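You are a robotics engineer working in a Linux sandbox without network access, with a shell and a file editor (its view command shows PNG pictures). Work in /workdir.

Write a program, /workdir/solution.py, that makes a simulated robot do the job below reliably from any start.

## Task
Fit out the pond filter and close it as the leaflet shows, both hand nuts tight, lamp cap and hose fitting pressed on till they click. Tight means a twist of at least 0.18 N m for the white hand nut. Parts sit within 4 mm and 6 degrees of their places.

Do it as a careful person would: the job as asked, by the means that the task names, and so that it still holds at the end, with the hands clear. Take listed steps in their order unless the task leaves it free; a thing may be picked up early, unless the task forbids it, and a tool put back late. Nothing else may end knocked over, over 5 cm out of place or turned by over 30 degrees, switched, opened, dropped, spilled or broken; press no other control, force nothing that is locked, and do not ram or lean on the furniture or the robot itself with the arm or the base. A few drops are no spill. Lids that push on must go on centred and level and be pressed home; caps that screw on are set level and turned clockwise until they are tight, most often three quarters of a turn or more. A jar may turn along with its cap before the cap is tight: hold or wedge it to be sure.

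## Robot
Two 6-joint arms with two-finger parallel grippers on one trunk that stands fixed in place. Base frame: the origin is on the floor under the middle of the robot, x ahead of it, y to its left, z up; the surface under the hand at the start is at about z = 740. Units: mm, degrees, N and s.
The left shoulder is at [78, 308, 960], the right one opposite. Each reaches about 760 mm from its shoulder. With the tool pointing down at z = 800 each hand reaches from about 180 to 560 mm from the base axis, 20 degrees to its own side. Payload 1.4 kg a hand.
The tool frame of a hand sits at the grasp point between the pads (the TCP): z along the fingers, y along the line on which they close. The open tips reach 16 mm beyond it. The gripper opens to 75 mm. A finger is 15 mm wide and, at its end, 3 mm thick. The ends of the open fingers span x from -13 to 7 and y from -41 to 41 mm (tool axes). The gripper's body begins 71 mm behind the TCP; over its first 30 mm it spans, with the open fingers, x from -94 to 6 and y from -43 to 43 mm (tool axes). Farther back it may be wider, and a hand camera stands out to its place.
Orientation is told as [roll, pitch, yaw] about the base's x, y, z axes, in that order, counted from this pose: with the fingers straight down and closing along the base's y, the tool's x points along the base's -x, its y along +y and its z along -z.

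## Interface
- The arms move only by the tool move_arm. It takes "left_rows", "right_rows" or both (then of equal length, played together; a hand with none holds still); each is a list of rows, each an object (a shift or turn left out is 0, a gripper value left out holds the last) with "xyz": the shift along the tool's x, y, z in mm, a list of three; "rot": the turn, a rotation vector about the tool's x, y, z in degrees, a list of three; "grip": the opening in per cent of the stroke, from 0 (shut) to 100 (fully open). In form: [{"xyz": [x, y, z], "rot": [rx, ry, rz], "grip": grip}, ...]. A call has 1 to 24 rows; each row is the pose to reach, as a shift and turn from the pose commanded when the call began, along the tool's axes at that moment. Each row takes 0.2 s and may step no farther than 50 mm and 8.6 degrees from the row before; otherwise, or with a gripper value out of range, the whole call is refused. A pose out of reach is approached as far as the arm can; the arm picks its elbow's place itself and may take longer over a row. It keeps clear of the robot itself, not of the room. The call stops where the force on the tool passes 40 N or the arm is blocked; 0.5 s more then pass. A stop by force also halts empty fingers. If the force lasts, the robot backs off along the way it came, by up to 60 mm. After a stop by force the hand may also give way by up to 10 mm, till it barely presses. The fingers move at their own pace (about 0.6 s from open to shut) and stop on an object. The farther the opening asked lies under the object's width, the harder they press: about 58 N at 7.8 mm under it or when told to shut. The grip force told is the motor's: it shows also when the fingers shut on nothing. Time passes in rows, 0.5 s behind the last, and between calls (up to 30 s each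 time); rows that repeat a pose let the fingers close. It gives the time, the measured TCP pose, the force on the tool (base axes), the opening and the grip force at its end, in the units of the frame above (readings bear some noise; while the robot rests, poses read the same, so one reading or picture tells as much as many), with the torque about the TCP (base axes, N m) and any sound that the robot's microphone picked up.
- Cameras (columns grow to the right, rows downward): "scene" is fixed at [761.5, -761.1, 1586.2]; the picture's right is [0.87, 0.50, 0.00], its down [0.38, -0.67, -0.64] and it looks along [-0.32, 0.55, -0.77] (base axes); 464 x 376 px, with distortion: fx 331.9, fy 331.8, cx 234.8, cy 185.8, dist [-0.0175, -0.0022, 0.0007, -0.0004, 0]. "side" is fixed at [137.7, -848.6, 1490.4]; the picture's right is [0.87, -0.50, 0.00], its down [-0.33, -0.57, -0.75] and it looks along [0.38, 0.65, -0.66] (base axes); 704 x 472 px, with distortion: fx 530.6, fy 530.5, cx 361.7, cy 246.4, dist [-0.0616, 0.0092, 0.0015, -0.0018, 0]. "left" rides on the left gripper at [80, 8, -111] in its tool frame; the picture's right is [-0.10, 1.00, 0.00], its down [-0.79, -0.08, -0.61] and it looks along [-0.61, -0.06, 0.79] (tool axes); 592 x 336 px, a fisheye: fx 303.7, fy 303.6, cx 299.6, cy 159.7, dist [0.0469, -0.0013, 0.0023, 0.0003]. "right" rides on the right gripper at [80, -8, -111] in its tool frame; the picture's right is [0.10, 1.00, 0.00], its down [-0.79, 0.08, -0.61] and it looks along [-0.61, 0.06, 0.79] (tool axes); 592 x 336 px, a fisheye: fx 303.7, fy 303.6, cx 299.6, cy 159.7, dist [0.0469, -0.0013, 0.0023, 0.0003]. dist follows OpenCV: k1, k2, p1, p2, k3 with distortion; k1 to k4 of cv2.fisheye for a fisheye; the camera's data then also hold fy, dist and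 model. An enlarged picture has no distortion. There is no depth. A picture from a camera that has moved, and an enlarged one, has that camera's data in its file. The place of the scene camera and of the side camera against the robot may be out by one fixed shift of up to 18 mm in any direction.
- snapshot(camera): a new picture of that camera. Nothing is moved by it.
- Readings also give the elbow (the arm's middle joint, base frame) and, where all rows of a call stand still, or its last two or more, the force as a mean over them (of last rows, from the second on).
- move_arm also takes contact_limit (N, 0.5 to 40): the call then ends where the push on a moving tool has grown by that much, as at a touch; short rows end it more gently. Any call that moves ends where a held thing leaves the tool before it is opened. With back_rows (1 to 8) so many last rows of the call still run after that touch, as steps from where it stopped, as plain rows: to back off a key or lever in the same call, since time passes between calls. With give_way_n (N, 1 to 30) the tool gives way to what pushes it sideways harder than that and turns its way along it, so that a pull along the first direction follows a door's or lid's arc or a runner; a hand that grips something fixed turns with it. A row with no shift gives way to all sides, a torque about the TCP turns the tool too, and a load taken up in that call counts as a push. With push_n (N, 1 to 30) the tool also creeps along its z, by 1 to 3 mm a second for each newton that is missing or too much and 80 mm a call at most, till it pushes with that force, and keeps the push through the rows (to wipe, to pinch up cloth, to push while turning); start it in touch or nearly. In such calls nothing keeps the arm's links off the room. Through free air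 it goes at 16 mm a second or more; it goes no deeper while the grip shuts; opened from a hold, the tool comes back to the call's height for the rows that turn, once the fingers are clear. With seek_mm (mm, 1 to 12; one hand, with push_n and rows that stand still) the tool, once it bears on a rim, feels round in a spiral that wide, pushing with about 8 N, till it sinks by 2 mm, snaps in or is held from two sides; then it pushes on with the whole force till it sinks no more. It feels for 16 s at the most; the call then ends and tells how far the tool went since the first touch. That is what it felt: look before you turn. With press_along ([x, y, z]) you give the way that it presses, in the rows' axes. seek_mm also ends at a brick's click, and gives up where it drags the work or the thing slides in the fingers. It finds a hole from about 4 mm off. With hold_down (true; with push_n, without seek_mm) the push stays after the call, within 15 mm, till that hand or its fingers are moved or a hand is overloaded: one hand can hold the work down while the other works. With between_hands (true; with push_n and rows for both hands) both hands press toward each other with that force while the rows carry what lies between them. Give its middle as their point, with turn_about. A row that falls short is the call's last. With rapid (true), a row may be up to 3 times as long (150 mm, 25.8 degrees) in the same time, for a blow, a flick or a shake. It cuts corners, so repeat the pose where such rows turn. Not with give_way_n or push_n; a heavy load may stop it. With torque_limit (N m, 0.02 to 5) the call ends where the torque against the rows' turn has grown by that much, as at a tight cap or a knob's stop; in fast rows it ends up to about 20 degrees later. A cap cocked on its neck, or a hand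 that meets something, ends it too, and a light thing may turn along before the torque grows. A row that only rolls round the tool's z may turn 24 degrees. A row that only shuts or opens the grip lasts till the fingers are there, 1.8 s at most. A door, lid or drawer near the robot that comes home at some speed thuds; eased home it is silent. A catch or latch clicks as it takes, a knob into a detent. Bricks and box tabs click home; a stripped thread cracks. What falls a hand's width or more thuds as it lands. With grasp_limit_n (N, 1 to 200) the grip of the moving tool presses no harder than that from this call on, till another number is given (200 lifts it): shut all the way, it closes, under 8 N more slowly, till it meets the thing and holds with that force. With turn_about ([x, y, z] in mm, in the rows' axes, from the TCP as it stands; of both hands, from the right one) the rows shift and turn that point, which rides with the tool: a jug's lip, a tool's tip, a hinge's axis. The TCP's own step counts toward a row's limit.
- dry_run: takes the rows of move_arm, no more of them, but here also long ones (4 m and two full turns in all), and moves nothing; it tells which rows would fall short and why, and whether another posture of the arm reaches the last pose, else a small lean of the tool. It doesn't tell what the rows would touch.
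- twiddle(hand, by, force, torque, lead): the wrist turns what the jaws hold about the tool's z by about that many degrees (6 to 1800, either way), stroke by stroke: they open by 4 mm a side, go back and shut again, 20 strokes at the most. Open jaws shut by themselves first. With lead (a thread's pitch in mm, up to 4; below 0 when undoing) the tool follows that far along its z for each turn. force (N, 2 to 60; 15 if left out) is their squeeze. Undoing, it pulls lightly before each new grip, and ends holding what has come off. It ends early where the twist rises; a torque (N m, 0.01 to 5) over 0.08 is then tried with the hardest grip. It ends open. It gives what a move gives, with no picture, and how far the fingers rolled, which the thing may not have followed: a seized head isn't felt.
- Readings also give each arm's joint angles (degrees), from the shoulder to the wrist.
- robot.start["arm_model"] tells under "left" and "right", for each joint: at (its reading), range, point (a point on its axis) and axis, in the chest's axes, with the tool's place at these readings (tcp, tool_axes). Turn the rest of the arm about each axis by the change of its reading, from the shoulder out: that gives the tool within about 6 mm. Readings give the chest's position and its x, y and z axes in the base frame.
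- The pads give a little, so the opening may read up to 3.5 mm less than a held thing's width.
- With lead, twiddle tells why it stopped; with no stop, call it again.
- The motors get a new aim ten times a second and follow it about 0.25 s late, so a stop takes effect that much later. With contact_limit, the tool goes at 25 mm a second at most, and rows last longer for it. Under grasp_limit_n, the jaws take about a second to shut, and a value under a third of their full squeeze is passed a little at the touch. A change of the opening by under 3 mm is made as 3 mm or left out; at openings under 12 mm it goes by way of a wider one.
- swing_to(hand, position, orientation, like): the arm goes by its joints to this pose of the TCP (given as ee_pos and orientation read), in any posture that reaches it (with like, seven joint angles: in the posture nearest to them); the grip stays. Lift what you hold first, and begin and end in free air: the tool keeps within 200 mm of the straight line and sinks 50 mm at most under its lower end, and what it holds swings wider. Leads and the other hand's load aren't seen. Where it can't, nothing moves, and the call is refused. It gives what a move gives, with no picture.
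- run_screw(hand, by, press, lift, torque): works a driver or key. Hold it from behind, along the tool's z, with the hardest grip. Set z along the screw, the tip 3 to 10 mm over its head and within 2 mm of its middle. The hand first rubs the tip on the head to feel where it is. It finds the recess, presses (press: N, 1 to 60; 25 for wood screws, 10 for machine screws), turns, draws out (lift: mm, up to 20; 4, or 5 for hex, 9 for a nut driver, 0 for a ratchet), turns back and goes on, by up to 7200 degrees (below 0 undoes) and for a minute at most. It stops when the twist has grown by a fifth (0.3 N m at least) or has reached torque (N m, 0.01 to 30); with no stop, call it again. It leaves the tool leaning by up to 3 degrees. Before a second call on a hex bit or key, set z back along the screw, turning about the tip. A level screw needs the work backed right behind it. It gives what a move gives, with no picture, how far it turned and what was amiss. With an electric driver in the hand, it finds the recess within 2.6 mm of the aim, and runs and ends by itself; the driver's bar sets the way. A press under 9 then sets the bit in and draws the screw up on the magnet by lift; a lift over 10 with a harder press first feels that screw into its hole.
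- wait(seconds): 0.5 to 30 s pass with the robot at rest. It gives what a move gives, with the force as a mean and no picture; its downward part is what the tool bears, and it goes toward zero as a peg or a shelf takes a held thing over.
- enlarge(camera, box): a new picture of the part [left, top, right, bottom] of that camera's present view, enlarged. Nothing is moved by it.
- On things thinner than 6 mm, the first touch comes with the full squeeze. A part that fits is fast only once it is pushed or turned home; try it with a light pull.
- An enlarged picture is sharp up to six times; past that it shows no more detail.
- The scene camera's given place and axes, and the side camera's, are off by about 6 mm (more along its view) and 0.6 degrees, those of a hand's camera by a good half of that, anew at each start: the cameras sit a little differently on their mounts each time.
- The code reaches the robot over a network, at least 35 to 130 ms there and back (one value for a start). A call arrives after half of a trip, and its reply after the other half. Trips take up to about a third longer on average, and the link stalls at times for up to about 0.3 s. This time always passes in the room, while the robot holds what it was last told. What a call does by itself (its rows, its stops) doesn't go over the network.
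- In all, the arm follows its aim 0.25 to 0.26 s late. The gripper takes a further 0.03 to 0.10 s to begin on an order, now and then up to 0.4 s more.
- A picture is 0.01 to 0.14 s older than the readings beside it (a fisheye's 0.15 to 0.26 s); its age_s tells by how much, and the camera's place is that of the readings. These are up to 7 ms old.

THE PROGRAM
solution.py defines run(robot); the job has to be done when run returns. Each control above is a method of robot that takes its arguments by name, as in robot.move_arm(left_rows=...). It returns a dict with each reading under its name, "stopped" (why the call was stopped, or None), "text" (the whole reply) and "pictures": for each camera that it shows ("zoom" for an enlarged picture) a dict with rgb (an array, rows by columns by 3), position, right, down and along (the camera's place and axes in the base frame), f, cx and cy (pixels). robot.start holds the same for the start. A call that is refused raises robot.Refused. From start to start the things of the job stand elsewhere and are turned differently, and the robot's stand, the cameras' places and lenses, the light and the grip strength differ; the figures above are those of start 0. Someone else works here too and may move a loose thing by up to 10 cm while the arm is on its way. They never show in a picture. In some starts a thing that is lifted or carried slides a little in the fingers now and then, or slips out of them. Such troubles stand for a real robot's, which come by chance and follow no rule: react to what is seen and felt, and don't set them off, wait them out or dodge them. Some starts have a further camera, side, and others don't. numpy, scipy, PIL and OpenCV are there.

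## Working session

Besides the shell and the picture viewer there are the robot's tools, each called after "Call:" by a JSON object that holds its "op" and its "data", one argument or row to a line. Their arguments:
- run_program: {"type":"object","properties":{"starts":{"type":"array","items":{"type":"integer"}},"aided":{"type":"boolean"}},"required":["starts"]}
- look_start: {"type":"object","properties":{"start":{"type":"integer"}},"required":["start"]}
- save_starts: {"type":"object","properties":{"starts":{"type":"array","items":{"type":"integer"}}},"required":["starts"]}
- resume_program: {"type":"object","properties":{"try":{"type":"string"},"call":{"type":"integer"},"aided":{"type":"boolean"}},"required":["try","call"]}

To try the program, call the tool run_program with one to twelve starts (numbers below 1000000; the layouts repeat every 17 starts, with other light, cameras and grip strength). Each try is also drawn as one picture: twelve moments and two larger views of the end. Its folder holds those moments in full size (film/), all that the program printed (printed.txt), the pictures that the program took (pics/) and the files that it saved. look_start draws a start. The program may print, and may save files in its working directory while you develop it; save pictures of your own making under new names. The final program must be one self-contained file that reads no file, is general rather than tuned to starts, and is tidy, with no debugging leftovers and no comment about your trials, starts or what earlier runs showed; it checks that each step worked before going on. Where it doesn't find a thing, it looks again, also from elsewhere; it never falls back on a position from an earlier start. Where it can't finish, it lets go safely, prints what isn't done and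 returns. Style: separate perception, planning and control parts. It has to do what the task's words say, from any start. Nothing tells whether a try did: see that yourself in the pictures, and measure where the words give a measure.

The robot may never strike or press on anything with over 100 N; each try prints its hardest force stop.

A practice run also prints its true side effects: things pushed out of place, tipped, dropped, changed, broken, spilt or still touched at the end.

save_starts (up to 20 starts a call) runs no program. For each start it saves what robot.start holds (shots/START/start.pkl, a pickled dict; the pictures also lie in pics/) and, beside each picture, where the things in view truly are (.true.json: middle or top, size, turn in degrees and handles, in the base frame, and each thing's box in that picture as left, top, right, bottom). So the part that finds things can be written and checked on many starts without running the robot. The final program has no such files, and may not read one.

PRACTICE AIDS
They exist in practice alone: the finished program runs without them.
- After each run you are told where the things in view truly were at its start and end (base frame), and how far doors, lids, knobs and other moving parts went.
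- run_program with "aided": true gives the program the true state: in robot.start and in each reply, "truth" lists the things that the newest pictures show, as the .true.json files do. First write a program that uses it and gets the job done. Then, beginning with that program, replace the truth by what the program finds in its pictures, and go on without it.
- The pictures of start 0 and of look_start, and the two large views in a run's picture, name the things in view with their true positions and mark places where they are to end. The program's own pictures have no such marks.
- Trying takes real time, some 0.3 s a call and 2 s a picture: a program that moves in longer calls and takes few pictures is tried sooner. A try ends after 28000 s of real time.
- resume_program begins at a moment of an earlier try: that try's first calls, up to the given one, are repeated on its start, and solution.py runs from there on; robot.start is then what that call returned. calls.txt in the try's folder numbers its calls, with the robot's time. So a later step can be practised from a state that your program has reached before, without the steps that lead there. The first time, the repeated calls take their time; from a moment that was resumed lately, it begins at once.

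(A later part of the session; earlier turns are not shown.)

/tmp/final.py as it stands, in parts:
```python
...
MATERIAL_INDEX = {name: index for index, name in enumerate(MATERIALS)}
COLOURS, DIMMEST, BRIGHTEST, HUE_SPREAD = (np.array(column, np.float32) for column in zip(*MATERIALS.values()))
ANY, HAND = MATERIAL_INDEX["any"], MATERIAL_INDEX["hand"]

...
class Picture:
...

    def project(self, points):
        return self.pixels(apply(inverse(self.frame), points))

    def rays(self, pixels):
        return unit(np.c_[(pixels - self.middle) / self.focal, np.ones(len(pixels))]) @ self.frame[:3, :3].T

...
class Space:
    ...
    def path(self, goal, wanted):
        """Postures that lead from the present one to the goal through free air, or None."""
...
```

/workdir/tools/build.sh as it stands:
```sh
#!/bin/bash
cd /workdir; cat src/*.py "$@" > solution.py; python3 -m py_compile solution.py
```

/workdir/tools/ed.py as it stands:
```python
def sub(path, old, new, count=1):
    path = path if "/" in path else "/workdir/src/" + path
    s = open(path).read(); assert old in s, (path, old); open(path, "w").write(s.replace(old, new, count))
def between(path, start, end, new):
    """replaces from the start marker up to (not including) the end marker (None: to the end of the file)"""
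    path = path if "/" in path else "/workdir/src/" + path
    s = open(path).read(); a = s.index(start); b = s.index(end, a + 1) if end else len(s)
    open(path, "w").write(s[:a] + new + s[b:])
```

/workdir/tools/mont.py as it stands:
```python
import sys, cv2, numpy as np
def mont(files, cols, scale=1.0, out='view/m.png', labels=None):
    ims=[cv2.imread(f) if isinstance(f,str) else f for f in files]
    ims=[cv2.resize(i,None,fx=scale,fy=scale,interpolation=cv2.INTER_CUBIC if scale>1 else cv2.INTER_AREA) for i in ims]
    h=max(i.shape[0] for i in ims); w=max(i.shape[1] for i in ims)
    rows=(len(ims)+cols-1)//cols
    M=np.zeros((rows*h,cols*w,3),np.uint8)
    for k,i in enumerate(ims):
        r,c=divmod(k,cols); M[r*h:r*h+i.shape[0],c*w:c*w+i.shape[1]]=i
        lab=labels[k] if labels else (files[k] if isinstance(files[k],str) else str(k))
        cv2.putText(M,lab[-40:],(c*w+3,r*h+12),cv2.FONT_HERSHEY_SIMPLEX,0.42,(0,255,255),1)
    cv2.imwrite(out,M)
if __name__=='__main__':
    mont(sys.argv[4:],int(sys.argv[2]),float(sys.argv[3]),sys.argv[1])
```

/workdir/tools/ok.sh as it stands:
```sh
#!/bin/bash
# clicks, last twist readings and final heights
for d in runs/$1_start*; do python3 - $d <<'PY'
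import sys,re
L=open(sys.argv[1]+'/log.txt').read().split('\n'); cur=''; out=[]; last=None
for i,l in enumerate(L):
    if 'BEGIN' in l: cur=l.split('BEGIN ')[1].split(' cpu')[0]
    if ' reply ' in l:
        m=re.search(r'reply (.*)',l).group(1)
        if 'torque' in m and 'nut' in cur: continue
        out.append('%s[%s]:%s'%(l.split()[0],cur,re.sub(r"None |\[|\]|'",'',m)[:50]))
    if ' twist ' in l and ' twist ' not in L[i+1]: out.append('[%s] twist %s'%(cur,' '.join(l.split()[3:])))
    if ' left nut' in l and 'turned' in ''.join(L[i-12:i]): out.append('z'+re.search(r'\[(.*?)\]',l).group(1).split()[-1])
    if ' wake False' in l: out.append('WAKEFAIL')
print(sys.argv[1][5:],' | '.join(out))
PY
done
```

```bash
cd /workdir; python3 - <<'EOF'
import sys; sys.path.insert(0,'tools')
from ed import *
between('d_vision.py','    def project(self, points):','    def rays(','')
sub('d_vision.py','ANY, HAND = MATERIAL_INDEX["any"], MATERIAL_INDEX["hand"]','ANY = MATERIAL_INDEX["any"]')
EOF
python3 tools/final.py; tools/build.sh tools/hooks.py; cp -r src backups/src_c11b; free -m; df -h /workdir | tail -1
```

```text
unused numpy
unused local edges {'eye'}
write-only attrs set()
undefined set()
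2753 lines
               total        used        free      shared  buff/cache   available
Mem:            3984         406        2995          13         855        3578
Swap:              0           0           0
/dev/vda        252G   13G   69G  16% /
```

Call:
{"op": "run_program", "data": {
  "starts": [52,53,54,40,43,45,47,65,49]
}}

```text
start 52: the program ran to its end; ended at 2253 s after 1142 calls; force stops 0; side effects: none; picture: runs/039_start52/film.png
truly, at the start (base frame, mm): filter tank middle [472.0, -8.0, 804.0], turned -80.0 degrees; yellow divider middle [238.0, 18.0, 792.0], turned 15.0 degrees; white divider middle [280.0, 29.0, 792.0], turned 15.0 degrees; grey standpipe middle [301.0, 144.0, 784.0], turned -103.0 degrees; orange cartridge middle [624.0, 225.0, 786.0], turned -105.0 degrees; purple cartridge middle [568.0, 427.0, 786.0], turned -147.0 degrees; blue filter pad middle [444.0, 459.0, 787.0], turned -19.0 degrees; red filter pad middle [499.0, 234.0, 787.0], turned -91.0 degrees; green filter pad middle [248.0, 355.0, 787.0], turned -164.0 degrees; black filter brush middle [570.0, 304.0, 786.0], turned -131.0 degrees; black filter brush middle [387.0, 222.0, 786.0], turned -32.0 degrees; black filter brush middle [284.0, 225.0, 786.0], turned 27.0 degrees; green filter lid middle [479.0, -291.0, 755.0], turned -1.0 degrees; ultraviolet lamp middle [286.0, -83.0, 801.0], turned -75.0 degrees; white hand nut middle [275.0, -427.0, 749.0], turned 146.0 degrees; white hand nut middle [374.0, -419.0, 749.0], turned -166.0 degrees
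truly, at the end (base frame, mm): filter tank middle [472.0, -8.0, 804.0], turned -80.0 degrees; yellow divider middle [460.0, 55.0, 792.0], turned 100.0 degrees; white divider middle [480.0, -48.0, 792.0], turned -80.0 degrees; grey standpipe middle [486.0, -91.0, 792.0], turned -96.0 degrees; orange cartridge middle [442.0, -99.0, 794.0], turned -172.0 degrees; purple cartridge middle [530.0, -83.0, 794.0], turned 116.0 degrees; blue filter pad middle [464.0, 37.0, 795.0], turned -80.0 degrees; red filter pad middle [471.0, 4.0, 795.0], turned -80.0 degrees; green filter pad middle [475.0, -29.0, 795.0], turned -80.0 degrees; black filter brush middle [500.0, 94.0, 794.0], turned -124.0 degrees; black filter brush middle [411.0, 79.0, 794.0], turned -9.0 degrees; black filter brush middle [456.0, 86.0, 794.0], turned -27.0 degrees; green filter lid middle [472.0, -8.0, 863.0], turned -80.0 degrees; ultraviolet lamp middle [486.0, -91.0, 826.0], turned 85.0 degrees; white hand nut middle [496.0, -148.0, 862.0], turned -135.0 degrees; white hand nut middle [448.0, 132.0, 862.0], turned -130.0 degrees
Setback with the hose fitting: the hose fitting is not where it was.
The filter is fitted out and closed: both nuts are tight, and cap and fitting have clicked.
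done 17 calls 1142 cpu 145

start 53: the program ran to its end; ended at 2300 s after 1160 calls; force stops 0; side effects: none; picture: runs/039_start53/film.png
truly, at the start (base frame, mm): filter tank middle [533.0, 47.0, 804.0], turned 79.0 degrees; yellow divider middle [337.0, 151.0, 792.0], turned -14.0 degrees; white divider middle [380.0, 140.0, 792.0], turned -14.0 degrees; grey standpipe middle [339.0, 487.0, 784.0], turned 161.0 degrees; orange cartridge middle [264.0, 446.0, 786.0], turned 39.0 degrees; purple cartridge middle [350.0, 361.0, 786.0], turned -19.0 degrees; blue filter pad middle [727.0, 326.0, 787.0], turned -79.0 degrees; red filter pad middle [471.0, 269.0, 787.0], turned -85.0 degrees; green filter pad middle [500.0, 341.0, 787.0], turned -99.0 degrees; black filter brush middle [489.0, 428.0, 786.0], turned 120.0 degrees; black filter brush middle [619.0, 482.0, 786.0], turned 98.0 degrees; black filter brush middle [444.0, 515.0, 786.0], turned -38.0 degrees; green filter lid middle [446.0, -220.0, 755.0], turned 1.0 degrees; ultraviolet lamp middle [330.0, 39.0, 801.0], turned -104.0 degrees; white hand nut middle [401.0, -378.0, 749.0], turned -71.0 degrees; white hand nut middle [257.0, -421.0, 749.0], turned 68.0 degrees
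truly, at the end (base frame, mm): filter tank middle [532.0, 47.0, 804.0], turned 79.0 degrees; yellow divider middle [521.0, -16.0, 792.0], turned -101.0 degrees; white divider middle [540.0, 88.0, 792.0], turned 79.0 degrees; grey standpipe middle [549.0, 130.0, 792.0], turned 118.0 degrees; orange cartridge middle [593.0, 121.0, 794.0], turned -49.0 degrees; purple cartridge middle [504.0, 139.0, 794.0], turned -46.0 degrees; blue filter pad middle [525.0, 3.0, 795.0], turned -101.0 degrees; red filter pad middle [531.0, 36.0, 795.0], turned -101.0 degrees; green filter pad middle [537.0, 68.0, 795.0], turned -101.0 degrees; black filter brush middle [470.0, -38.0, 794.0], turned 92.0 degrees; black filter brush middle [559.0, -55.0, 794.0], turned 55.0 degrees; black filter brush middle [515.0, -46.0, 794.0], turned -96.0 degrees; green filter lid middle [532.0, 48.0, 863.0], turned 79.0 degrees; ultraviolet lamp middle [549.0, 130.0, 826.0], turned 123.0 degrees; white hand nut middle [505.0, -92.0, 862.0], turned 43.0 degrees; white hand nut middle [560.0, 187.0, 862.0], turned -50.0 degrees
Setback with the hose fitting: the hose fitting is not where it was.
The filter is fitted out and closed: both nuts are tight, and cap and fitting have clicked.
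done 17 calls 1160 cpu 148

start 54: the program ran to its end; ended at 2335 s after 1203 calls; force stops 0; side effects: none; picture: runs/039_start54/film.png
truly, at the start (base frame, mm): filter tank middle [421.0, 44.0, 804.0], turned -99.0 degrees; yellow divider middle [208.0, 119.0, 792.0], turned -10.0 degrees; white divider middle [251.0, 111.0, 792.0], turned -10.0 degrees; grey standpipe middle [570.0, 69.0, 784.0], turned 151.0 degrees; orange cartridge middle [390.0, 393.0, 786.0], turned -138.0 degrees; purple cartridge middle [484.0, 471.0, 786.0], turned 145.0 degrees; blue filter pad middle [647.0, 443.0, 787.0], turned -178.0 degrees; red filter pad middle [503.0, 263.0, 787.0], turned -86.0 degrees; green filter pad middle [513.0, 392.0, 787.0], turned -97.0 degrees; black filter brush middle [201.0, 255.0, 786.0], turned -102.0 degrees; black filter brush middle [253.0, 382.0, 786.0], turned -47.0 degrees; black filter brush middle [220.0, 455.0, 786.0], turned -140.0 degrees; green filter lid middle [410.0, -222.0, 755.0], turned 0.0 degrees; ultraviolet lamp middle [209.0, 7.0, 801.0], turned -100.0 degrees; white hand nut middle [276.0, -407.0, 749.0], turned -124.0 degrees; white hand nut middle [501.0, -357.0, 749.0], turned 172.0 degrees
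truly, at the end (base frame, mm): filter tank middle [420.0, 44.0, 804.0], turned -100.0 degrees; yellow divider middle [431.0, 107.0, 792.0], turned 80.0 degrees; white divider middle [414.0, 3.0, 792.0], turned -100.0 degrees; grey standpipe middle [407.0, -38.0, 792.0], turned 125.0 degrees; orange cartridge middle [362.0, -31.0, 794.0], turned -164.0 degrees; purple cartridge middle [451.0, -46.0, 794.0], turned 119.0 degrees; blue filter pad middle [428.0, 88.0, 795.0], turned 80.0 degrees; red filter pad middle [423.0, 55.0, 795.0], turned -100.0 degrees; green filter pad middle [417.0, 23.0, 795.0], turned -100.0 degrees; black filter brush middle [481.0, 130.0, 794.0], turned -25.0 degrees; black filter brush middle [436.0, 138.0, 794.0], turned -133.0 degrees; black filter brush middle [392.0, 146.0, 794.0], turned 164.0 degrees; green filter lid middle [420.0, 45.0, 863.0], turned -99.0 degrees; ultraviolet lamp middle [407.0, -38.0, 826.0], turned 141.0 degrees; white hand nut middle [444.0, 184.0, 862.0], turned -179.0 degrees; white hand nut middle [397.0, -96.0, 862.0], turned -140.0 degrees
The filter is fitted out and closed: both nuts are tight, and cap and fitting have clicked.
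done 17 calls 1203 cpu 141

start 40: the program ran to its end; ended at 2455 s after 1316 calls; force stops 0; side effects: none; picture: runs/039_start40/film.png
truly, at the start (base frame, mm): filter tank middle [481.0, -54.0, 804.0], turned -91.0 degrees; yellow divider middle [258.0, 19.0, 792.0], turned 31.0 degrees; white divider middle [295.0, 42.0, 792.0], turned 31.0 degrees; grey standpipe middle [608.0, 69.0, 784.0], turned 35.0 degrees; orange cartridge middle [483.0, 418.0, 786.0], turned -65.0 degrees; purple cartridge middle [257.0, 313.0, 786.0], turned -115.0 degrees; blue filter pad middle [406.0, 260.0, 787.0], turned -93.0 degrees; red filter pad middle [491.0, 163.0, 787.0], turned 95.0 degrees; green filter pad middle [618.0, 398.0, 787.0], turned 155.0 degrees; black filter brush middle [400.0, 408.0, 786.0], turned 147.0 degrees; black filter brush middle [302.0, 177.0, 786.0], turned -16.0 degrees; black filter brush middle [604.0, 241.0, 786.0], turned -164.0 degrees; green filter lid middle [438.0, -326.0, 755.0], turned 0.0 degrees; ultraviolet lamp middle [332.0, -64.0, 801.0], turned -59.0 degrees; white hand nut middle [467.0, -510.0, 749.0], turned -147.0 degrees; white hand nut middle [448.0, -594.0, 749.0], turned -39.0 degrees
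truly, at the end (base frame, mm): filter tank middle [480.0, -54.0, 804.0], turned -92.0 degrees; yellow divider middle [483.0, 10.0, 792.0], turned 88.0 degrees; white divider middle [480.0, -95.0, 792.0], turned -92.0 degrees; grey standpipe middle [478.0, -138.0, 792.0], turned -46.0 degrees; orange cartridge middle [432.0, -136.0, 794.0], turned -114.0 degrees; purple cartridge middle [522.0, -139.0, 794.0], turned 152.0 degrees; blue filter pad middle [483.0, -10.0, 795.0], turned -92.0 degrees; red filter pad middle [482.0, -42.0, 795.0], turned 88.0 degrees; green filter pad middle [479.0, -76.0, 795.0], turned 89.0 degrees; black filter brush middle [483.0, 41.0, 794.0], turned 130.0 degrees; black filter brush middle [528.0, 40.0, 794.0], turned 12.0 degrees; green filter lid middle [480.0, -53.0, 863.0], turned -91.0 degrees; ultraviolet lamp middle [478.0, -138.0, 826.0], turned 90.0 degrees; white hand nut middle [484.0, 88.0, 862.0], turned -93.0 degrees; white hand nut middle [476.0, -195.0, 862.0], turned 13.0 degrees; purple lamp cap middle [477.0, -137.0, 869.0], turned -10.0 degrees
Setback with the blue pad: the blue pad does not go home.
Setback with the orange cartridge: stopped in row 5 (left hand): the held thing left the tool; the commanded pose is now the measured one.
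Setback with the hose fitting: the fingers don't get to the hose fitting.
The filter is fitted out and closed: both nuts are tight, and cap and fitting have clicked.
done 17 calls 1316 cpu 150

start 43: the program ran to its end; ended at 2357 s after 1218 calls; force stops 0; side effects: none; picture: runs/039_start43/film.png
truly, at the start (base frame, mm): filter tank middle [494.0, 55.0, 804.0], turned -100.0 degrees; yellow divider middle [227.0, 111.0, 792.0], turned -6.0 degrees; white divider middle [271.0, 106.0, 792.0], turned -6.0 degrees; grey standpipe middle [471.0, 393.0, 784.0], turned -131.0 degrees; orange cartridge middle [349.0, 177.0, 786.0], turned -101.0 degrees; purple cartridge middle [394.0, 294.0, 786.0], turned 29.0 degrees; blue filter pad middle [542.0, 288.0, 787.0], turned -75.0 degrees; red filter pad middle [262.0, 507.0, 787.0], turned -78.0 degrees; green filter pad middle [570.0, 449.0, 787.0], turned -32.0 degrees; black filter brush middle [256.0, 262.0, 786.0], turned 140.0 degrees; black filter brush middle [249.0, 433.0, 786.0], turned -17.0 degrees; black filter brush middle [385.0, 502.0, 786.0], turned -177.0 degrees; green filter lid middle [405.0, -214.0, 755.0], turned 1.0 degrees; ultraviolet lamp middle [235.0, -1.0, 801.0], turned -96.0 degrees; white hand nut middle [538.0, -422.0, 749.0], turned -64.0 degrees; white hand nut middle [398.0, -391.0, 749.0], turned 80.0 degrees
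truly, at the end (base frame, mm): filter tank middle [494.0, 55.0, 804.0], turned -100.0 degrees; yellow divider middle [505.0, 118.0, 792.0], turned 80.0 degrees; white divider middle [486.0, 15.0, 792.0], turned 80.0 degrees; grey standpipe middle [479.0, -27.0, 792.0], turned 161.0 degrees; orange cartridge middle [434.0, -20.0, 794.0], turned -79.0 degrees; purple cartridge middle [524.0, -35.0, 794.0], turned -58.0 degrees; blue filter pad middle [503.0, 98.0, 795.0], turned -100.0 degrees; red filter pad middle [497.0, 66.0, 795.0], turned -100.0 degrees; green filter pad middle [491.0, 33.0, 795.0], turned -100.0 degrees; black filter brush middle [555.0, 141.0, 794.0], turned 177.0 degrees; black filter brush middle [466.0, 157.0, 794.0], turned -71.0 degrees; black filter brush middle [511.0, 148.0, 794.0], turned 144.0 degrees; green filter lid middle [493.0, 54.0, 863.0], turned -100.0 degrees; ultraviolet lamp middle [478.0, -29.0, 826.0], turned -160.0 degrees; white hand nut middle [519.0, 195.0, 862.0], turned 88.0 degrees; white hand nut middle [468.0, -85.0, 862.0], turned -143.0 degrees
Setback with the purple cartridge: the purple cartridge can't be put down as it is held.
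Setback with the purple cartridge: stopped in row 5 (right hand): the held thing left the tool; the commanded pose is now the measured one.
Setback with the nut 2: the nut 2 is not where it was.
Setback with the hose fitting: the hose fitting is not where it was.
The filter is fitted out and closed: both nuts are tight, and cap and fitting have clicked.
done 17 calls 1218 cpu 163

start 45: the program ran to its end; ended at 2946 s after 1590 calls; force stops 0; side effects: none; picture: runs/039_start45/film.png
truly, at the start (base frame, mm): filter tank middle [402.0, 72.0, 804.0], turned -93.0 degrees; yellow divider middle [224.0, 50.0, 792.0], turned 3.0 degrees; white divider middle [268.0, 52.0, 792.0], turned 3.0 degrees; grey standpipe middle [238.0, 248.0, 784.0], turned -97.0 degrees; orange cartridge middle [477.0, 503.0, 786.0], turned -152.0 degrees; purple cartridge middle [617.0, 489.0, 786.0], turned -88.0 degrees; blue filter pad middle [470.0, 385.0, 787.0], turned -76.0 degrees; red filter pad middle [560.0, 89.0, 787.0], turned -164.0 degrees; green filter pad middle [375.0, 285.0, 787.0], turned -97.0 degrees; black filter brush middle [668.0, 331.0, 786.0], turned 179.0 degrees; black filter brush middle [230.0, 411.0, 786.0], turned 173.0 degrees; black filter brush middle [327.0, 524.0, 786.0], turned -171.0 degrees; green filter lid middle [388.0, -199.0, 755.0], turned 3.0 degrees; ultraviolet lamp middle [250.0, -58.0, 801.0], turned -87.0 degrees; white hand nut middle [499.0, -467.0, 749.0], turned 154.0 degrees; white hand nut middle [385.0, -360.0, 749.0], turned -128.0 degrees
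truly, at the end (base frame, mm): filter tank middle [403.0, 71.0, 804.0], turned -93.0 degrees; yellow divider middle [406.0, 135.0, 792.0], turned 87.0 degrees; white divider middle [402.0, 30.0, 792.0], turned 87.0 degrees; grey standpipe middle [399.0, -13.0, 792.0], turned 154.0 degrees; orange cartridge middle [353.0, -10.0, 794.0], turned 158.0 degrees; purple cartridge middle [444.0, -14.0, 794.0], turned -106.0 degrees; blue filter pad middle [406.0, 115.0, 795.0], turned -93.0 degrees; red filter pad middle [404.0, 82.0, 795.0], turned -93.0 degrees; green filter pad middle [402.0, 50.0, 795.0], turned -93.0 degrees; black filter brush middle [362.0, 169.0, 794.0], turned 171.0 degrees; black filter brush middle [452.0, 164.0, 794.0], turned 49.0 degrees; black filter brush middle [407.0, 167.0, 794.0], turned 139.0 degrees; green filter lid middle [402.0, 72.0, 863.0], turned -93.0 degrees; ultraviolet lamp middle [399.0, -11.0, 826.0], turned -2.0 degrees; white hand nut middle [396.0, -70.0, 862.0], turned -178.0 degrees; white hand nut middle [410.0, 213.0, 862.0], turned 9.0 degrees
Setback with the brush 2: the brush 2 does not go in.
Setback with the brush 2: the brush 2 does not go in.
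Setback with the brush 2: the brush 2 does not go in.
Setback with the brush 2: the brush 2 does not go in.
Setback with the brush 2: the brush 2 does not go in.
Setback with the brush 2: the brush 2 does not go in.
Setback with the nut 2: the nut 2 is not where it was.
The filter is fitted out and closed: both nuts are tight, and cap and fitting have clicked.
done 17 calls 1590 cpu 195

start 47: the program ran to its end; ended at 2173 s after 1089 calls; force stops 0; side effects: none; picture: runs/039_start47/film.png
truly, at the start (base frame, mm): filter tank middle [487.0, -30.0, 804.0], turned -87.0 degrees; yellow divider middle [285.0, 5.0, 792.0], turned 0.0 degrees; white divider middle [329.0, 5.0, 792.0], turned 0.0 degrees; grey standpipe middle [302.0, 179.0, 784.0], turned -14.0 degrees; orange cartridge middle [473.0, 482.0, 786.0], turned -127.0 degrees; purple cartridge middle [399.0, 181.0, 786.0], turned -66.0 degrees; blue filter pad middle [618.0, -5.0, 787.0], turned 169.0 degrees; red filter pad middle [647.0, 277.0, 787.0], turned -163.0 degrees; green filter pad middle [485.0, 263.0, 787.0], turned -165.0 degrees; black filter brush middle [570.0, 221.0, 786.0], turned -109.0 degrees; black filter brush middle [514.0, 413.0, 786.0], turned 75.0 degrees; black filter brush middle [360.0, 416.0, 786.0], turned 88.0 degrees; green filter lid middle [442.0, -310.0, 755.0], turned 1.0 degrees; ultraviolet lamp middle [306.0, -105.0, 801.0], turned -90.0 degrees; white hand nut middle [362.0, -460.0, 749.0], turned -104.0 degrees; white hand nut middle [684.0, -475.0, 749.0], turned -124.0 degrees
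truly, at the end (base frame, mm): filter tank middle [487.0, -30.0, 804.0], turned -87.0 degrees; yellow divider middle [482.0, 34.0, 792.0], turned 93.0 degrees; white divider middle [490.0, -71.0, 792.0], turned -87.0 degrees; grey standpipe middle [492.0, -114.0, 792.0], turned -86.0 degrees; orange cartridge middle [447.0, -116.0, 794.0], turned 69.0 degrees; purple cartridge middle [537.0, -111.0, 794.0], turned -123.0 degrees; blue filter pad middle [483.0, 14.0, 795.0], turned 93.0 degrees; red filter pad middle [485.0, -18.0, 795.0], turned 93.0 degrees; green filter pad middle [489.0, -52.0, 795.0], turned -87.0 degrees; black filter brush middle [436.0, 63.0, 794.0], turned -92.0 degrees; black filter brush middle [526.0, 68.0, 794.0], turned 63.0 degrees; black filter brush middle [481.0, 65.0, 794.0], turned 1.0 degrees; green filter lid middle [488.0, -29.0, 863.0], turned -87.0 degrees; ultraviolet lamp middle [494.0, -113.0, 826.0], turned 79.0 degrees; white hand nut middle [479.0, 112.0, 862.0], turned -35.0 degrees; white hand nut middle [495.0, -171.0, 862.0], turned -130.0 degrees
Setback with the nut 2: the fingers don't get to the nut 2.
Setback with the hose fitting: the hose fitting is not where it was.
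The filter is fitted out and closed: both nuts are tight, and cap and fitting have clicked.
done 17 calls 1089 cpu 154

start 65: the program ran to its end; ended at 2472 s after 1261 calls; force stops 0; side effects: none; picture: runs/039_start65/film.png
truly, at the start (base frame, mm): filter tank middle [399.0, 6.0, 804.0], turned -89.0 degrees; yellow divider middle [224.0, 59.0, 792.0], turned -8.0 degrees; white divider middle [268.0, 52.0, 792.0], turned -8.0 degrees; grey standpipe middle [328.0, 349.0, 784.0], turned 57.0 degrees; orange cartridge middle [360.0, 242.0, 786.0], turned -51.0 degrees; purple cartridge middle [236.0, 241.0, 786.0], turned 91.0 degrees; blue filter pad middle [494.0, 289.0, 787.0], turned -119.0 degrees; red filter pad middle [548.0, 44.0, 787.0], turned 166.0 degrees; green filter pad middle [419.0, 432.0, 787.0], turned 17.0 degrees; black filter brush middle [497.0, 489.0, 786.0], turned -101.0 degrees; black filter brush middle [339.0, 420.0, 786.0], turned 162.0 degrees; black filter brush middle [605.0, 417.0, 786.0], turned 165.0 degrees; green filter lid middle [363.0, -308.0, 755.0], turned 1.0 degrees; ultraviolet lamp middle [229.0, -53.0, 801.0], turned -98.0 degrees; white hand nut middle [264.0, -531.0, 749.0], turned -108.0 degrees; white hand nut middle [482.0, -539.0, 749.0], turned -159.0 degrees
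truly, at the end (base frame, mm): filter tank middle [399.0, 6.0, 804.0], turned -89.0 degrees; yellow divider middle [399.0, 70.0, 792.0], turned 91.0 degrees; white divider middle [400.0, -35.0, 792.0], turned -89.0 degrees; grey standpipe middle [402.0, -78.0, 792.0], turned -17.0 degrees; orange cartridge middle [357.0, -79.0, 794.0], turned -35.0 degrees; purple cartridge middle [447.0, -77.0, 794.0], turned 16.0 degrees; blue filter pad middle [400.0, 51.0, 795.0], turned -89.0 degrees; red filter pad middle [401.0, 18.0, 795.0], turned 91.0 degrees; green filter pad middle [401.0, -15.0, 795.0], turned -89.0 degrees; black filter brush middle [443.0, 102.0, 794.0], turned 154.0 degrees; black filter brush middle [398.0, 101.0, 794.0], turned 57.0 degrees; black filter brush middle [353.0, 100.0, 794.0], turned 152.0 degrees; green filter lid middle [399.0, 7.0, 863.0], turned -89.0 degrees; ultraviolet lamp middle [400.0, -77.0, 826.0], turned -43.0 degrees; white hand nut middle [396.0, 148.0, 862.0], turned 2.0 degrees; white hand nut middle [402.0, -136.0, 862.0], turned -129.0 degrees
Setback with the hose fitting: the hose fitting is not where it was.
Setback with the hose fitting: the hose fitting can't be seen in the hand.
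The filter is fitted out and closed: both nuts are tight, and cap and fitting have clicked.
done 17 calls 1261 cpu 186

start 49: the program ran to its end; ended at 2416 s after 1214 calls; force stops 0; side effects: none; picture: runs/039_start49/film.png
truly, at the start (base frame, mm): filter tank middle [414.0, -80.0, 804.0], turned -91.0 degrees; yellow divider middle [227.0, -40.0, 792.0], turned -4.0 degrees; white divider middle [271.0, -43.0, 792.0], turned -4.0 degrees; grey standpipe middle [325.0, 127.0, 784.0], turned 135.0 degrees; orange cartridge middle [497.0, 307.0, 786.0], turned -169.0 degrees; purple cartridge middle [343.0, 373.0, 786.0], turned -56.0 degrees; blue filter pad middle [322.0, 205.0, 787.0], turned 96.0 degrees; red filter pad middle [450.0, 105.0, 787.0], turned -90.0 degrees; green filter pad middle [435.0, 151.0, 787.0], turned 93.0 degrees; black filter brush middle [645.0, 333.0, 786.0], turned 58.0 degrees; black filter brush middle [251.0, 88.0, 786.0], turned 129.0 degrees; black filter brush middle [214.0, 311.0, 786.0], turned 145.0 degrees; green filter lid middle [331.0, -366.0, 755.0], turned -8.0 degrees; ultraviolet lamp middle [240.0, -151.0, 801.0], turned -94.0 degrees; white hand nut middle [543.0, -177.0, 749.0], turned -18.0 degrees; white hand nut middle [340.0, -566.0, 749.0], turned -71.0 degrees
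truly, at the end (base frame, mm): filter tank middle [388.0, -64.0, 804.0], turned -105.0 degrees; yellow divider middle [405.0, -2.0, 792.0], turned -105.0 degrees; white divider middle [378.0, -104.0, 792.0], turned -105.0 degrees; grey standpipe middle [367.0, -145.0, 792.0], turned 122.0 degrees; orange cartridge middle [323.0, -134.0, 794.0], turned -138.0 degrees; purple cartridge middle [411.0, -156.0, 794.0], turned -99.0 degrees; blue filter pad middle [398.0, -20.0, 795.0], turned 75.0 degrees; red filter pad middle [391.0, -53.0, 795.0], turned -105.0 degrees; green filter pad middle [384.0, -84.0, 795.0], turned 75.0 degrees; black filter brush middle [412.0, 28.0, 794.0], turned 61.0 degrees; black filter brush middle [455.0, 17.0, 794.0], turned 161.0 degrees; black filter brush middle [369.0, 39.0, 794.0], turned 87.0 degrees; green filter lid middle [387.0, -63.0, 863.0], turned -105.0 degrees; ultraviolet lamp middle [366.0, -144.0, 826.0], turned 121.0 degrees; white hand nut middle [424.0, 74.0, 862.0], turned -100.0 degrees; white hand nut middle [352.0, -201.0, 862.0], turned -51.0 degrees
Setback with the orange cartridge: stopped in row 5 (right hand): the held thing left the tool; the commanded pose is now the measured one.
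Setback with the orange cartridge: the orange cartridge can't be seen in the hand.
Setback with the orange cartridge: the orange cartridge can't be seen in the hand.
Setback with the hose fitting: stopped in row 10 (right hand): the held thing left the tool; the commanded pose is now the measured one.
Setback with the lamp cap: the tank is not where it was.
The filter is fitted out and closed: both nuts are tight, and cap and fitting have clicked.
done 17 calls 1214 cpu 228
```

```bash
cd /workdir; tools/ok.sh 039 | cut -c1-420; cat tools/lg.sh; grep -n "BEGIN\|trouble" runs/039_start49/log.txt | cut -c1-110 | tail -16
```

```text
039_start40 576[orange cartridge]:stopped in row 5 (left hand): the held thing left  | [nut 1] twist 10.5 7.82 469.83 | z1.6 | [nut 2] twist 6.0 3.9 472.9 | z3.3 | 1272[hose fitting]:heard: snap | 1308[lamp cap]:heard: snap
039_start43 429[purple cartridge]:stopped in row 5 (right hand): the held thing left | [nut 1] twist 21.0 18.36 470.48 | z1.8 | [nut 2] twist 22.5 20.09 546.55 | z3. | 1171[hose fitting]:heard: snap | 1209[lamp cap]:heard: snap
039_start45 [nut 1] twist 9.0 6.23 456.54 | z2.2 | [nut 2] twist 21.0 18.52 485.55 | z2.8 | 1546[hose fitting]:heard: snap | 1582[lamp cap]:heard: snap
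039_start47 [nut 1] twist 6.0 3.54 456.34 | z1.9 | [nut 2] twist 4.5 1.27 536.4 | z2.9 | 1037[hose fitting]:heard: snap | 1081[lamp cap]:heard: snap
039_start49 501[orange cartridge]:stopped in row 5 (right hand): the held thing left | 592[lid]:stopped in row 10 (right hand): the held thing lef | [nut 1] twist 4.5 1.45 519.99 | z2.1 | [nut 2] twist 4.5 1.71 475.02 | z3.8 | 1130[hose fitting]:heard: snap | 1206[lamp cap]:heard: snap
039_start52 [nut 1] twist 6.0 3.13 492.28 | z1.8 | [nut 2] twist 6.0 3.6 466.88 | z2.8 | 1095[hose fitting]:heard: snap | 1133[lamp cap]:heard: snap
039_start53 [nut 1] twist 15.0 12.49 474.8 | z2.4 | [nut 2] twist 3.0 0.77 526.44 | z2.3 | 1090[hose fitting]:heard: snap | 1151[lamp cap]:heard: snap
039_start54 [nut 1] twist 25.5 25.18 62.39 | [nut 1] twist 25.5 25.62 57.28 | [nut 1] twist 16.5 13.73 509.52 | z1.9 | [nut 2] twist 25.5 25.35 89.72 | [nut 2] twist 6.0 3.26 478.53 | z1.9 | 1159[hose fitting]:heard: snap | 1195[lamp cap]:heard: snap
039_start65 [nut 1] twist 25.5 25.23 88.66 | [nut 1] twist 25.5 25.2 118.7 | [nut 1] twist 25.5 25.26 88.55 | [nut 1] twist 4.5 1.9 453.48 | z1.4 | [nut 2] twist 25.5 25.33 78.8 | [nut 2] twist 9.0 6.16 468.99 | z2.8 | 1209[hose fitting]:heard: snap | 1253[lamp cap]:heard: snap
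#!/bin/bash
# lg.sh run from to : compact log
awk -v a=${2:-0} -v b=${3:-99999} '$1+0>=a && $1+0<=b && $1 ~ /^[0-9]+$/' /workdir/runs/$1/log.txt | awk '{ if ($3=="settle") {n++; last=$0; next} if (n) {sub(/settle/,"settle x" n,last); print last; n=0} print }' | sed -e 's/np.float64//g; s/array//g; s/  */ /g' | cut -c1-${4:-170}
332: 291   486 == BEGIN red pad cpu 59
378: 328   548 == BEGIN green pad cpu 64
425: 366   604 == BEGIN standpipe cpu 70
466: 403   667 == BEGIN purple cartridge cpu 74
523: 462   762 == BEGIN orange cartridge cpu 82
557: 501   826   trouble stopped in row 5 (right hand): the held thing left the tool; the commanded pose is no
573: 524   875   trouble the orange cartridge can't be seen in the hand
580: 528   882   trouble the orange cartridge can't be seen in the hand
625: 580   979 == BEGIN lid cpu 108
636: 592  1025   trouble stopped in row 10 (right hand): the held thing left the tool; the commanded pose is n
701: 664  1175 == BEGIN nut 1 cpu 170
871: 853  1635 == BEGIN nut 2 cpu 183
1043:1031  2083 == BEGIN lamp cpu 197
1102:1077  2152 == BEGIN hose fitting cpu 201
1158:1136  2257 == BEGIN lamp cap cpu 211
1177:1155  2292   trouble the tank is not where it was
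```

```bash
cd /workdir; awk '/BEGIN brush 2/{p=1} /BEGIN brush 3/{p=0} p' runs/039_start45/log.txt | grep -v "settle\|track . tank" | cut -c1-175 | head -60
```

```text
 161   296 == BEGIN brush 2 cpu 42
 161   296   route [('left', [398.0, 451.0, 740.0], 38), ('left', [362.0, 160.0, 747.0], 0)] 15.04
 161   296   leg left Style(reserve=1, gap=5, cramped=False, swivel=0)
 164   303    track l brush 2 sup 0.65 mer 0.65 n 216  [ 0.6  0.1 -1.8] [ 0.1  0.1 -0. ]
 166   306    track l brush 2 sup 0.66 mer 0.66 n 215  [-0.1  0.4 -1.1] [ 0.1 -0.1  0. ]
 169   310    track l brush 2 sup 0.66 mer 0.66 n 209  [ 1.   1.3 -1.2] [-0.2 -0.   0.1]
 172   315   shut 13.9 15
 175   322    track l brush 2 sup 0.70 mer 0.70 n 174  [-1.5  0.1  1.4] [ 0.1  1.2 -0. ]
 175   322   inspect brush 2 [ 1.9  3.1 50.5] [0.1 0.3 0.4] sd [2.2 1.7 1.9] [0.2 0.4 0.8] grip [-0.  -0.  -0.8 -0.1  1.4  0. ]
 180   332   press 2.0 [  0.4   0.5   2.  -20.    0.  -10. ] [393.  447.3 826.7]
 181   333   seated -1.29
 185   338    track l brush 2 sup 0.65 mer 0.65 n 215  [ 0.1  0.9 -2.2] [0.6 0.8 0.1]
 185   338   left brush 2 [ 4.3  1.8 -0.4] [ 0.2  0.6 -0. ] sd [1.4 1.7 0.7] [0.2 0.3 2.3] grip 
 185   338   route [('left', [362.0, 160.0, 747.0], 0)] 5.7
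 185   338   leg left Style(reserve=1, gap=5, cramped=False, swivel=0)
 188   343    track l brush 2 sup 0.78 mer 0.78 n 276  [-1.7  0.5  0.5] [ 0.1 -0.6 -0. ]
 190   345    track l brush 2 sup 0.77 mer 0.77 n 276  [-0.4 -0.6  0.6] [-0.  -0.1 -0. ]
 193   350    track l brush 2 sup 0.74 mer 0.74 n 282  [-0.7 -0.4  0.2] [-0.  -0.1 -0. ]
 195   353   shut 13.9 15
 199   363    track l brush 2 sup 0.78 mer 0.78 n 204  [ 0.9 -0.4  1.5] [-0.4 -1.  -0. ]
 200   363    track r brush 2 sup 0.91 mer 0.91 n 114 WIDE [-1.5  3.4 -2.5] [ 1.9  1.9 -0. ]
 200   363   inspect brush 2 [ -1.6   1.5 114.7] [-0.4  1.   0. ] sd [0.3 0.4 0.3] [0.3 0.2 1.2] grip [-0.8  0.1  1.5 -1.6  0.7 -0. ]
 203   370   dropped 100 92.85
 207   376    track l brush 2 sup 0.82 mer 0.82 n 127  [-1.4 -0.2  1. ] [0.1 0.9 0. ]
 208   376    track r brush 2 sup 0.77 mer 0.77 n 90  [ 0.4 -0.1 -0.1] [-0.1  0.1 -0. ]
 208   376   inspect brush 2 [ 0.6  0.7 36.1] [-0.7  0.  -0.1] sd [0.3 0.3 0.2] [0.2 0.2 1.2] grip [-1.  -0.2  0.6 -1.7  1.6 -0. ]
 211   383   dropped 28 32.04
 212   384   press 6.0 [ -1.1   0.3   9.9 -10.   10.  -30. ] [363.  159.8 868.3]
 213   385   pushed 28 32.13
 216   389    track l brush 2 sup 0.82 mer 0.82 n 134  [-1.   0.1  0.1] [ 0.1  0.7 -0. ]
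 217   389    track r brush 2 sup 0.78 mer 0.78 n 89  [ 0.  -0.2  0.1] [ 0.  -0.3  0. ]
 217   389   inspect brush 2 [ 1.8  5.5 35.6] [ 0.7 -0.8 -3.8] sd [0.3 0.3 0.2] [0.1 0.2 1.2] grip [-0.9 -0.2  0.4 -1.8  2.1 -0. ]
 220   396   dropped 28 32.29
 221   397   press 6.0 [ -1.2   0.5   9.5 -40.  -20.   10. ] [362.5 162.6 868.3]
 222   398   pushed 28 32.36
 224   400    track l brush 2 sup 0.80 mer 0.80 n 139  [-0.6 -0.3  0.3] [-0.1  0.4 -0. ]
 225   400    track r brush 2 sup 0.77 mer 0.77 n 87  [0.7 0.2 0. ] [ 0.  -0.1 -0. ]
 225   400   inspect brush 2 [ 0.5  2.6 34.1] [-0.6 -1.3 -9.8] sd [0.3 0.2 0.2] [0.1 0.2 1.2] grip [-1.  -0.2  0.2 -1.7  2.4 -0. ]
 229   408   dropped 28 32.21
 230   410   press 6.0 [  0.5  -0.    9.7 -10.   10.   50. ] [363.5 160.9 868.1]
 231   411   pushed 28 32.37
 233   413    track l brush 2 sup 0.77 mer 0.77 n 136  [-0.4 -0.1 -0.1] [-0.   0.4 -0. ]
 234   413    track r brush 2 sup 0.72 mer 0.72 n 89  [-0.3 -0.1  0.1] [-0.  0.  0.]
 234   413   inspect brush 2 [ 0.   3.5 34.7] [ -0.8  -0.2 -10.5] sd [0.3 0.2 0.2] [0.1 0.2 1.2] grip [-1.  -0.3  0.2 -1.6  2.7 -0. ]
 236   418   dropped 28 32.63
 237   419   press 6.0 [  0.9  -0.4  10.8 -30.   20.  -20. ] [361.8 159.2 868.3]
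 238   420   pushed 28 32.73
 240   422    track l brush 2 sup 0.79 mer 0.79 n 133  [-0.1 -0.1  0. ] [-0.1  0.1 -0. ]
 241   422    track r brush 2 sup 0.78 mer 0.78 n 88  [-0.1 -0.   0.1] [-0.   0.1 -0. ]
 241   422   inspect brush 2 [ 1.8  4.2 35.2] [ 0.1 -0.6 -8.7] sd [0.3 0.2 0.2] [0.1 0.2 1.3] grip [-1.1 -0.3  0.2 -1.5  2.9 -0. ]
 243   427   dropped 28 32.57
 244   429   press 6.0 [ -0.8   0.7  10.1 -60.   40.   10. ] [361.5 160.7 868.1]
 245   430   pushed 28 32.68
 248   433    track l brush 2 sup 0.78 mer 0.78 n 133  [ 0.2 -0.1 -0. ] [-0.  -0.1  0. ]
 249   433    track r brush 2 sup 0.77 mer 0.77 n 90  [0.4 0.1 0.1] [ 0.  -0.1 -0. ]
 249   433   inspect brush 2 [ 1.4  5.7 34.9] [  0.4   0.1 -13.4] sd [0.3 0.2 0.2] [0.1 0.2 1.3] grip [-1.1 -0.3  0.1 -1.5  2.7 -0. ]
 251   438   dropped 28 32.44
 252   440   press 6.0 [ 0.1  0.2 10.4 10.  10.  10. ] [364.1 160.  868.1]
 253   441   pushed 28 32.71
 255   443    track l brush 2 sup 0.78 mer 0.78 n 137  [-0.1 -0.1 -0.1] [-0.1  0.1 -0. ]
```

```bash
cd /workdir; awk '/BEGIN brush 2/{p=1} /BEGIN brush 3/{p=0} p' runs/039_start45/log.txt | grep "pushed\|trouble\|seated\|left brush\|route" | cut -c1-120 | awk '{printf "%s:%s ", $1, ($3=="pushed"?$5:$3)} END{print ""}'; tools/lg.sh 039_start45 207 222 150 | grep "settle\|tank"; ls runs/039_start45/ov | sed -n '50,56p' | tr '\n' ' '; python3 tools/mont.py view/m.png 4 0.75 runs/039_start45/ov/{0207,0208,0216,0217,0233,0234,0248,0249}.jpg
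```

```text
161:route 181:seated 185:left 185:route 213:32.13 222:32.36 231:32.37 238:32.73 245:32.68 253:32.71 260:32.2 265:trouble 267:route 282:32.61 288:32.85 295:32.82 303:33.09 311:33.03 319:33.12 329:32.89 338:32.74 339:trouble 341:route 356:33.01 362:32.68 370:33.01 377:32.81 385:32.84 393:32.11 400:32.05 408:31.8 409:trouble 411:route 428:32.67 435:32.94 443:32.94 451:32.95 459:32.84 466:32.99 474:33.28 481:33.0 482:trouble 484:route 499:32.94 507:32.16 513:31.89 520:31.78 527:31.79 535:31.6 542:31.62 547:trouble 549:route 549:route 565:32.09 571:32.0 577:31.98 585:32.12 592:31.53 599:31.62 606:31.58 615:31.64 616:trouble 618:route 618:route 634:seated 640:seated 647:left 
 207 376 track l tank sup 0.93 mer 0.93 n 528 [ 0.1 -0. -0.2] [-0.1 -0. 0. ]
 208 376 track r tank sup 0.93 mer 0.93 n 426 [-0.2 -0.3 0.3] [-0. 0.1 0. ]
 210 380 settle x3 [-0.2 -0.8 -0.6 0.6 0.2 0.1]
 215 389 settle x2 [-0.5 -0.9 -0.3 0. 0.4 0. ]
 216 389 track l tank sup 0.93 mer 0.93 n 537 [ 0.4 -0.6 -0.6] [-0.1 -0. -0. ]
 217 389 track r tank sup 0.93 mer 0.93 n 418 [ 0.1 -0.4 -0.2] [-0. 0. 0.]
 219 394 settle x3 [ 0.3 0.4 -0.6 0.4 0.7 0.2]
0161.jpg 0163.jpg 0164.jpg 0166.jpg 0169.jpg 0175.jpg 0185.jpg 
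```

View /workdir/view/m.png

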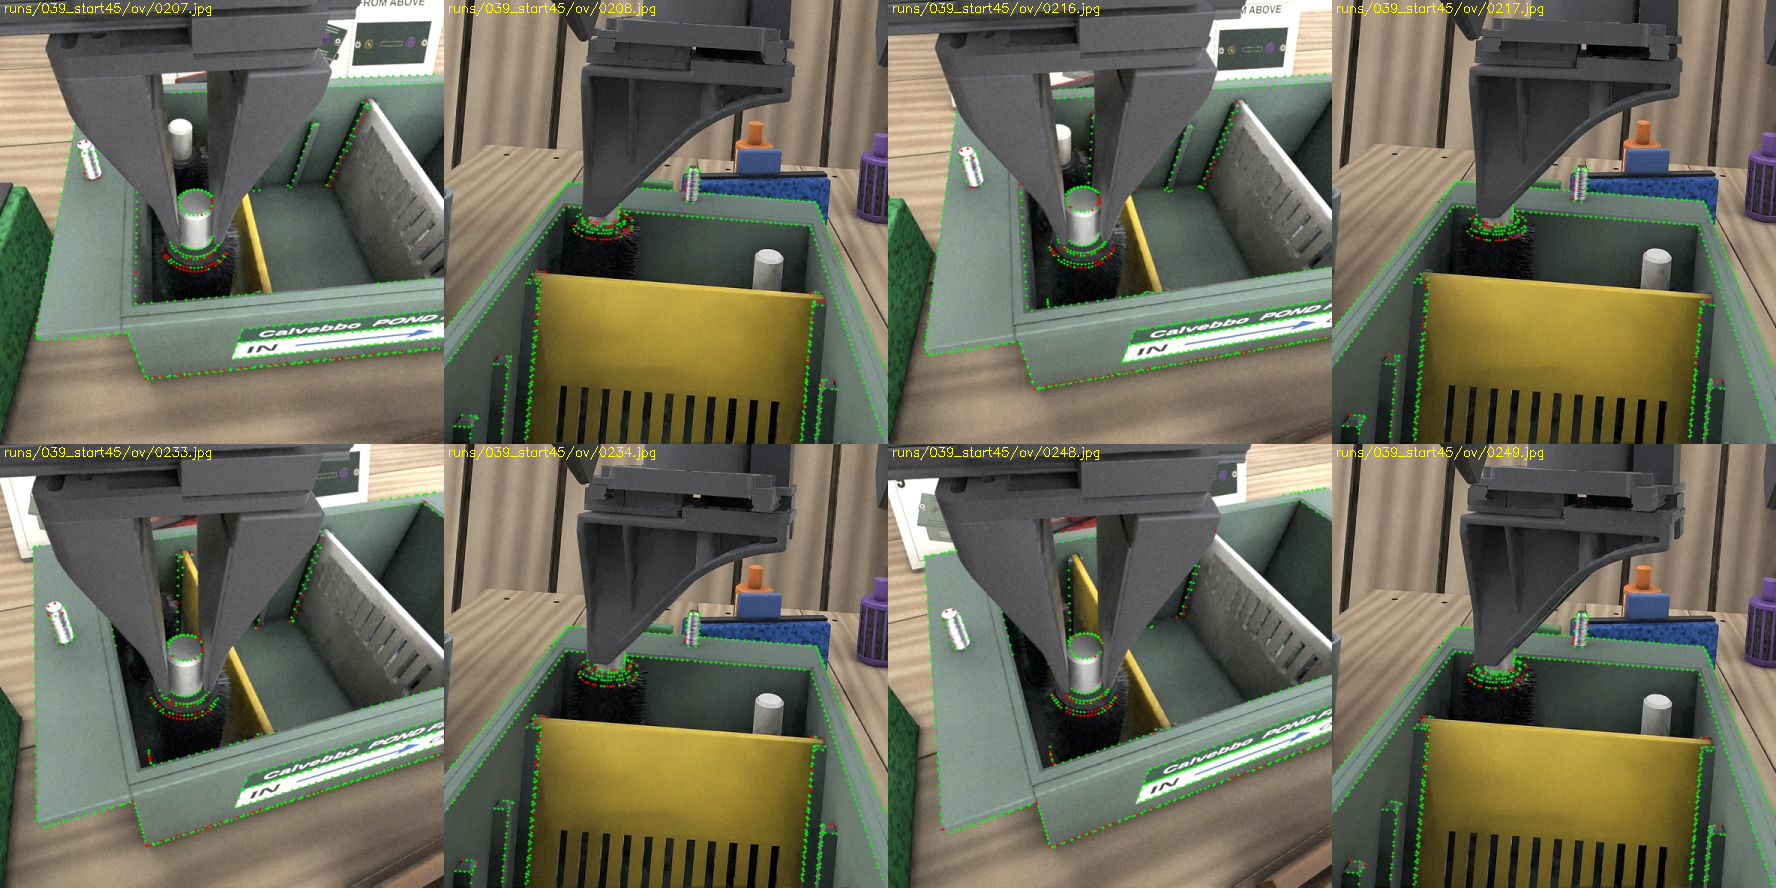

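```bash
cd /workdir; awk '/BEGIN brush 2/{p=1} /BEGIN brush 3/{p=0} p' runs/039_start45/log.txt | grep "inspect\|trouble\|WIDE" | sed -e 's/  */ /g; s/sd .*grip/grip/' | awk 'NR<5 || /trouble|WIDE/ || ($1>600) || / 11[0-9]\.[0-9]\]/ || prev~/ 11[0-9]\.[0-9]\]/ {print} {prev=$0}' | cut -c1-130; python3 tools/mont.py view/m.png 4 0.75 runs/039_start45/ov/{0193,0199,0200}.jpg $(ls runs/039_start45/ov/06[2-3]*.jpg | head -5)
```

```text
 175 322 inspect brush 2 [ 1.9 3.1 50.5] [0.1 0.3 0.4] grip [-0. -0. -0.8 -0.1 1.4 0. ]
 200 363 track r brush 2 sup 0.91 mer 0.91 n 114 WIDE [-1.5 3.4 -2.5] [ 1.9 1.9 -0. ]
 200 363 inspect brush 2 [ -1.6 1.5 114.7] [-0.4 1. 0. ] grip [-0.8 0.1 1.5 -1.6 0.7 -0. ]
 208 376 inspect brush 2 [ 0.6 0.7 36.1] [-0.7 0. -0.1] grip [-1. -0.2 0.6 -1.7 1.6 -0. ]
 265 458 trouble the brush 2 does not go in
 270 465 inspect brush 2 [ -0.2 -0.3 113.9] [-0.1 -0.1 0.2] grip [ 0. 0. -0.1 -0. 0. 0. ]
 278 478 inspect brush 2 [ 0.8 2.7 34.9] [ 0.6 -0.1 0.3] grip [ 0.3 0. -0.5 -0. -0.2 -0. ]
 339 566 trouble the brush 2 does not go in
 344 573 inspect brush 2 [ -1.1 -2.4 111.5] [-0.6 0.2 0. ] grip [-0.3 0. 0.4 -0.1 -0. 0. ]
 352 586 inspect brush 2 [ 1.2 2.3 36.1] [ 0.3 -0.1 0.2] grip [-0.1 0. 0.1 -0.1 0.1 0. ]
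 409 667 trouble the brush 2 does not go in
 413 674 track l brush 2 sup 0.76 mer 0.76 n 207 WIDE [ 5.1 -1.7 3.5] [-1.5 -5.5 0.2]
 414 674 track r brush 2 sup 0.91 mer 0.91 n 116 WIDE [-1.5 4.4 -3.5] [ 2.6 2.2 -0. ]
 414 674 inspect brush 2 [ -0.7 4.7 115.1] [3.5 1. 0.3] grip [ 1. 0.3 0.4 -1.2 -3.2 -0.1]
 422 688 inspect brush 2 [ 1.3 1.6 36.8] [-0.3 -0. -0.1] grip [ 1. 0.1 -0.8 -1.2 -2.3 -0.1]
 482 774 trouble the brush 2 does not go in
 487 780 inspect brush 2 [ -0.4 0.5 114.7] [-0.4 0.1 -0.3] grip [-0.2 0. 0.3 -0.1 0.5 0. ]
 495 794 inspect brush 2 [ 1.2 4.9 35. ] [ 0.9 -0.2 0. ] grip [-0.1 0.1 0.1 -0.1 0.5 0. ]
 547 867 trouble the brush 2 does not go in
 552 874 inspect brush 2 [ -0.5 -0.8 114.9] [-0.3 0.2 0.3] grip [ 0.2 0. -0.3 -0. 0.3 0. ]
 561 889 inspect brush 2 [ 1.3 4.4 34.3] [ 0.6 -0.2 0.2] grip [ 0. 0. -0.2 0. 0.4 -0. ]
 602 946 inspect brush 2 [ 0.3 4.4 33.3] [-0. 0.5 4.4] grip [-0.1 0. -0.1 0.1 0.3 -0. ]
 609 955 inspect brush 2 [ 3.4 3. 34.7] [-0.1 0.7 1.1] grip [-0.1 -0. -0.4 0.1 0.3 -0. ]
 616 969 trouble the brush 2 does not go in
 620 976 track l brush 2 sup 0.76 mer 0.76 n 204 WIDE [ 5.3 -2.7 4.2] [-2.2 -5.9 0.3]
 621 976 inspect brush 2 [ 3.3 5.8 118. ] [ 5.8 -2.2 0.2] grip [ 3.1 0.4 -2.8 2.1 -5.7 -0.2]
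 629 989 inspect brush 2 [ 1.5 3.9 33.9] [ 0.6 -0.3 0.3] grip [ 3.1 0.3 -2.9 2.1 -5.4 -0.2]
 636 999 inspect brush 2 [-0.5 0.2 4. ] [ 0.1 0.1 -0.1] grip [ 2.6 0.4 -2.5 2.1 -6. -0.2]
 642 1006 inspect brush 2 [-0.9 -2. 2.9] [-0.2 0. -0.1] grip [ 2.3 0.5 -2.1 2.2 -6. -0.2]
```

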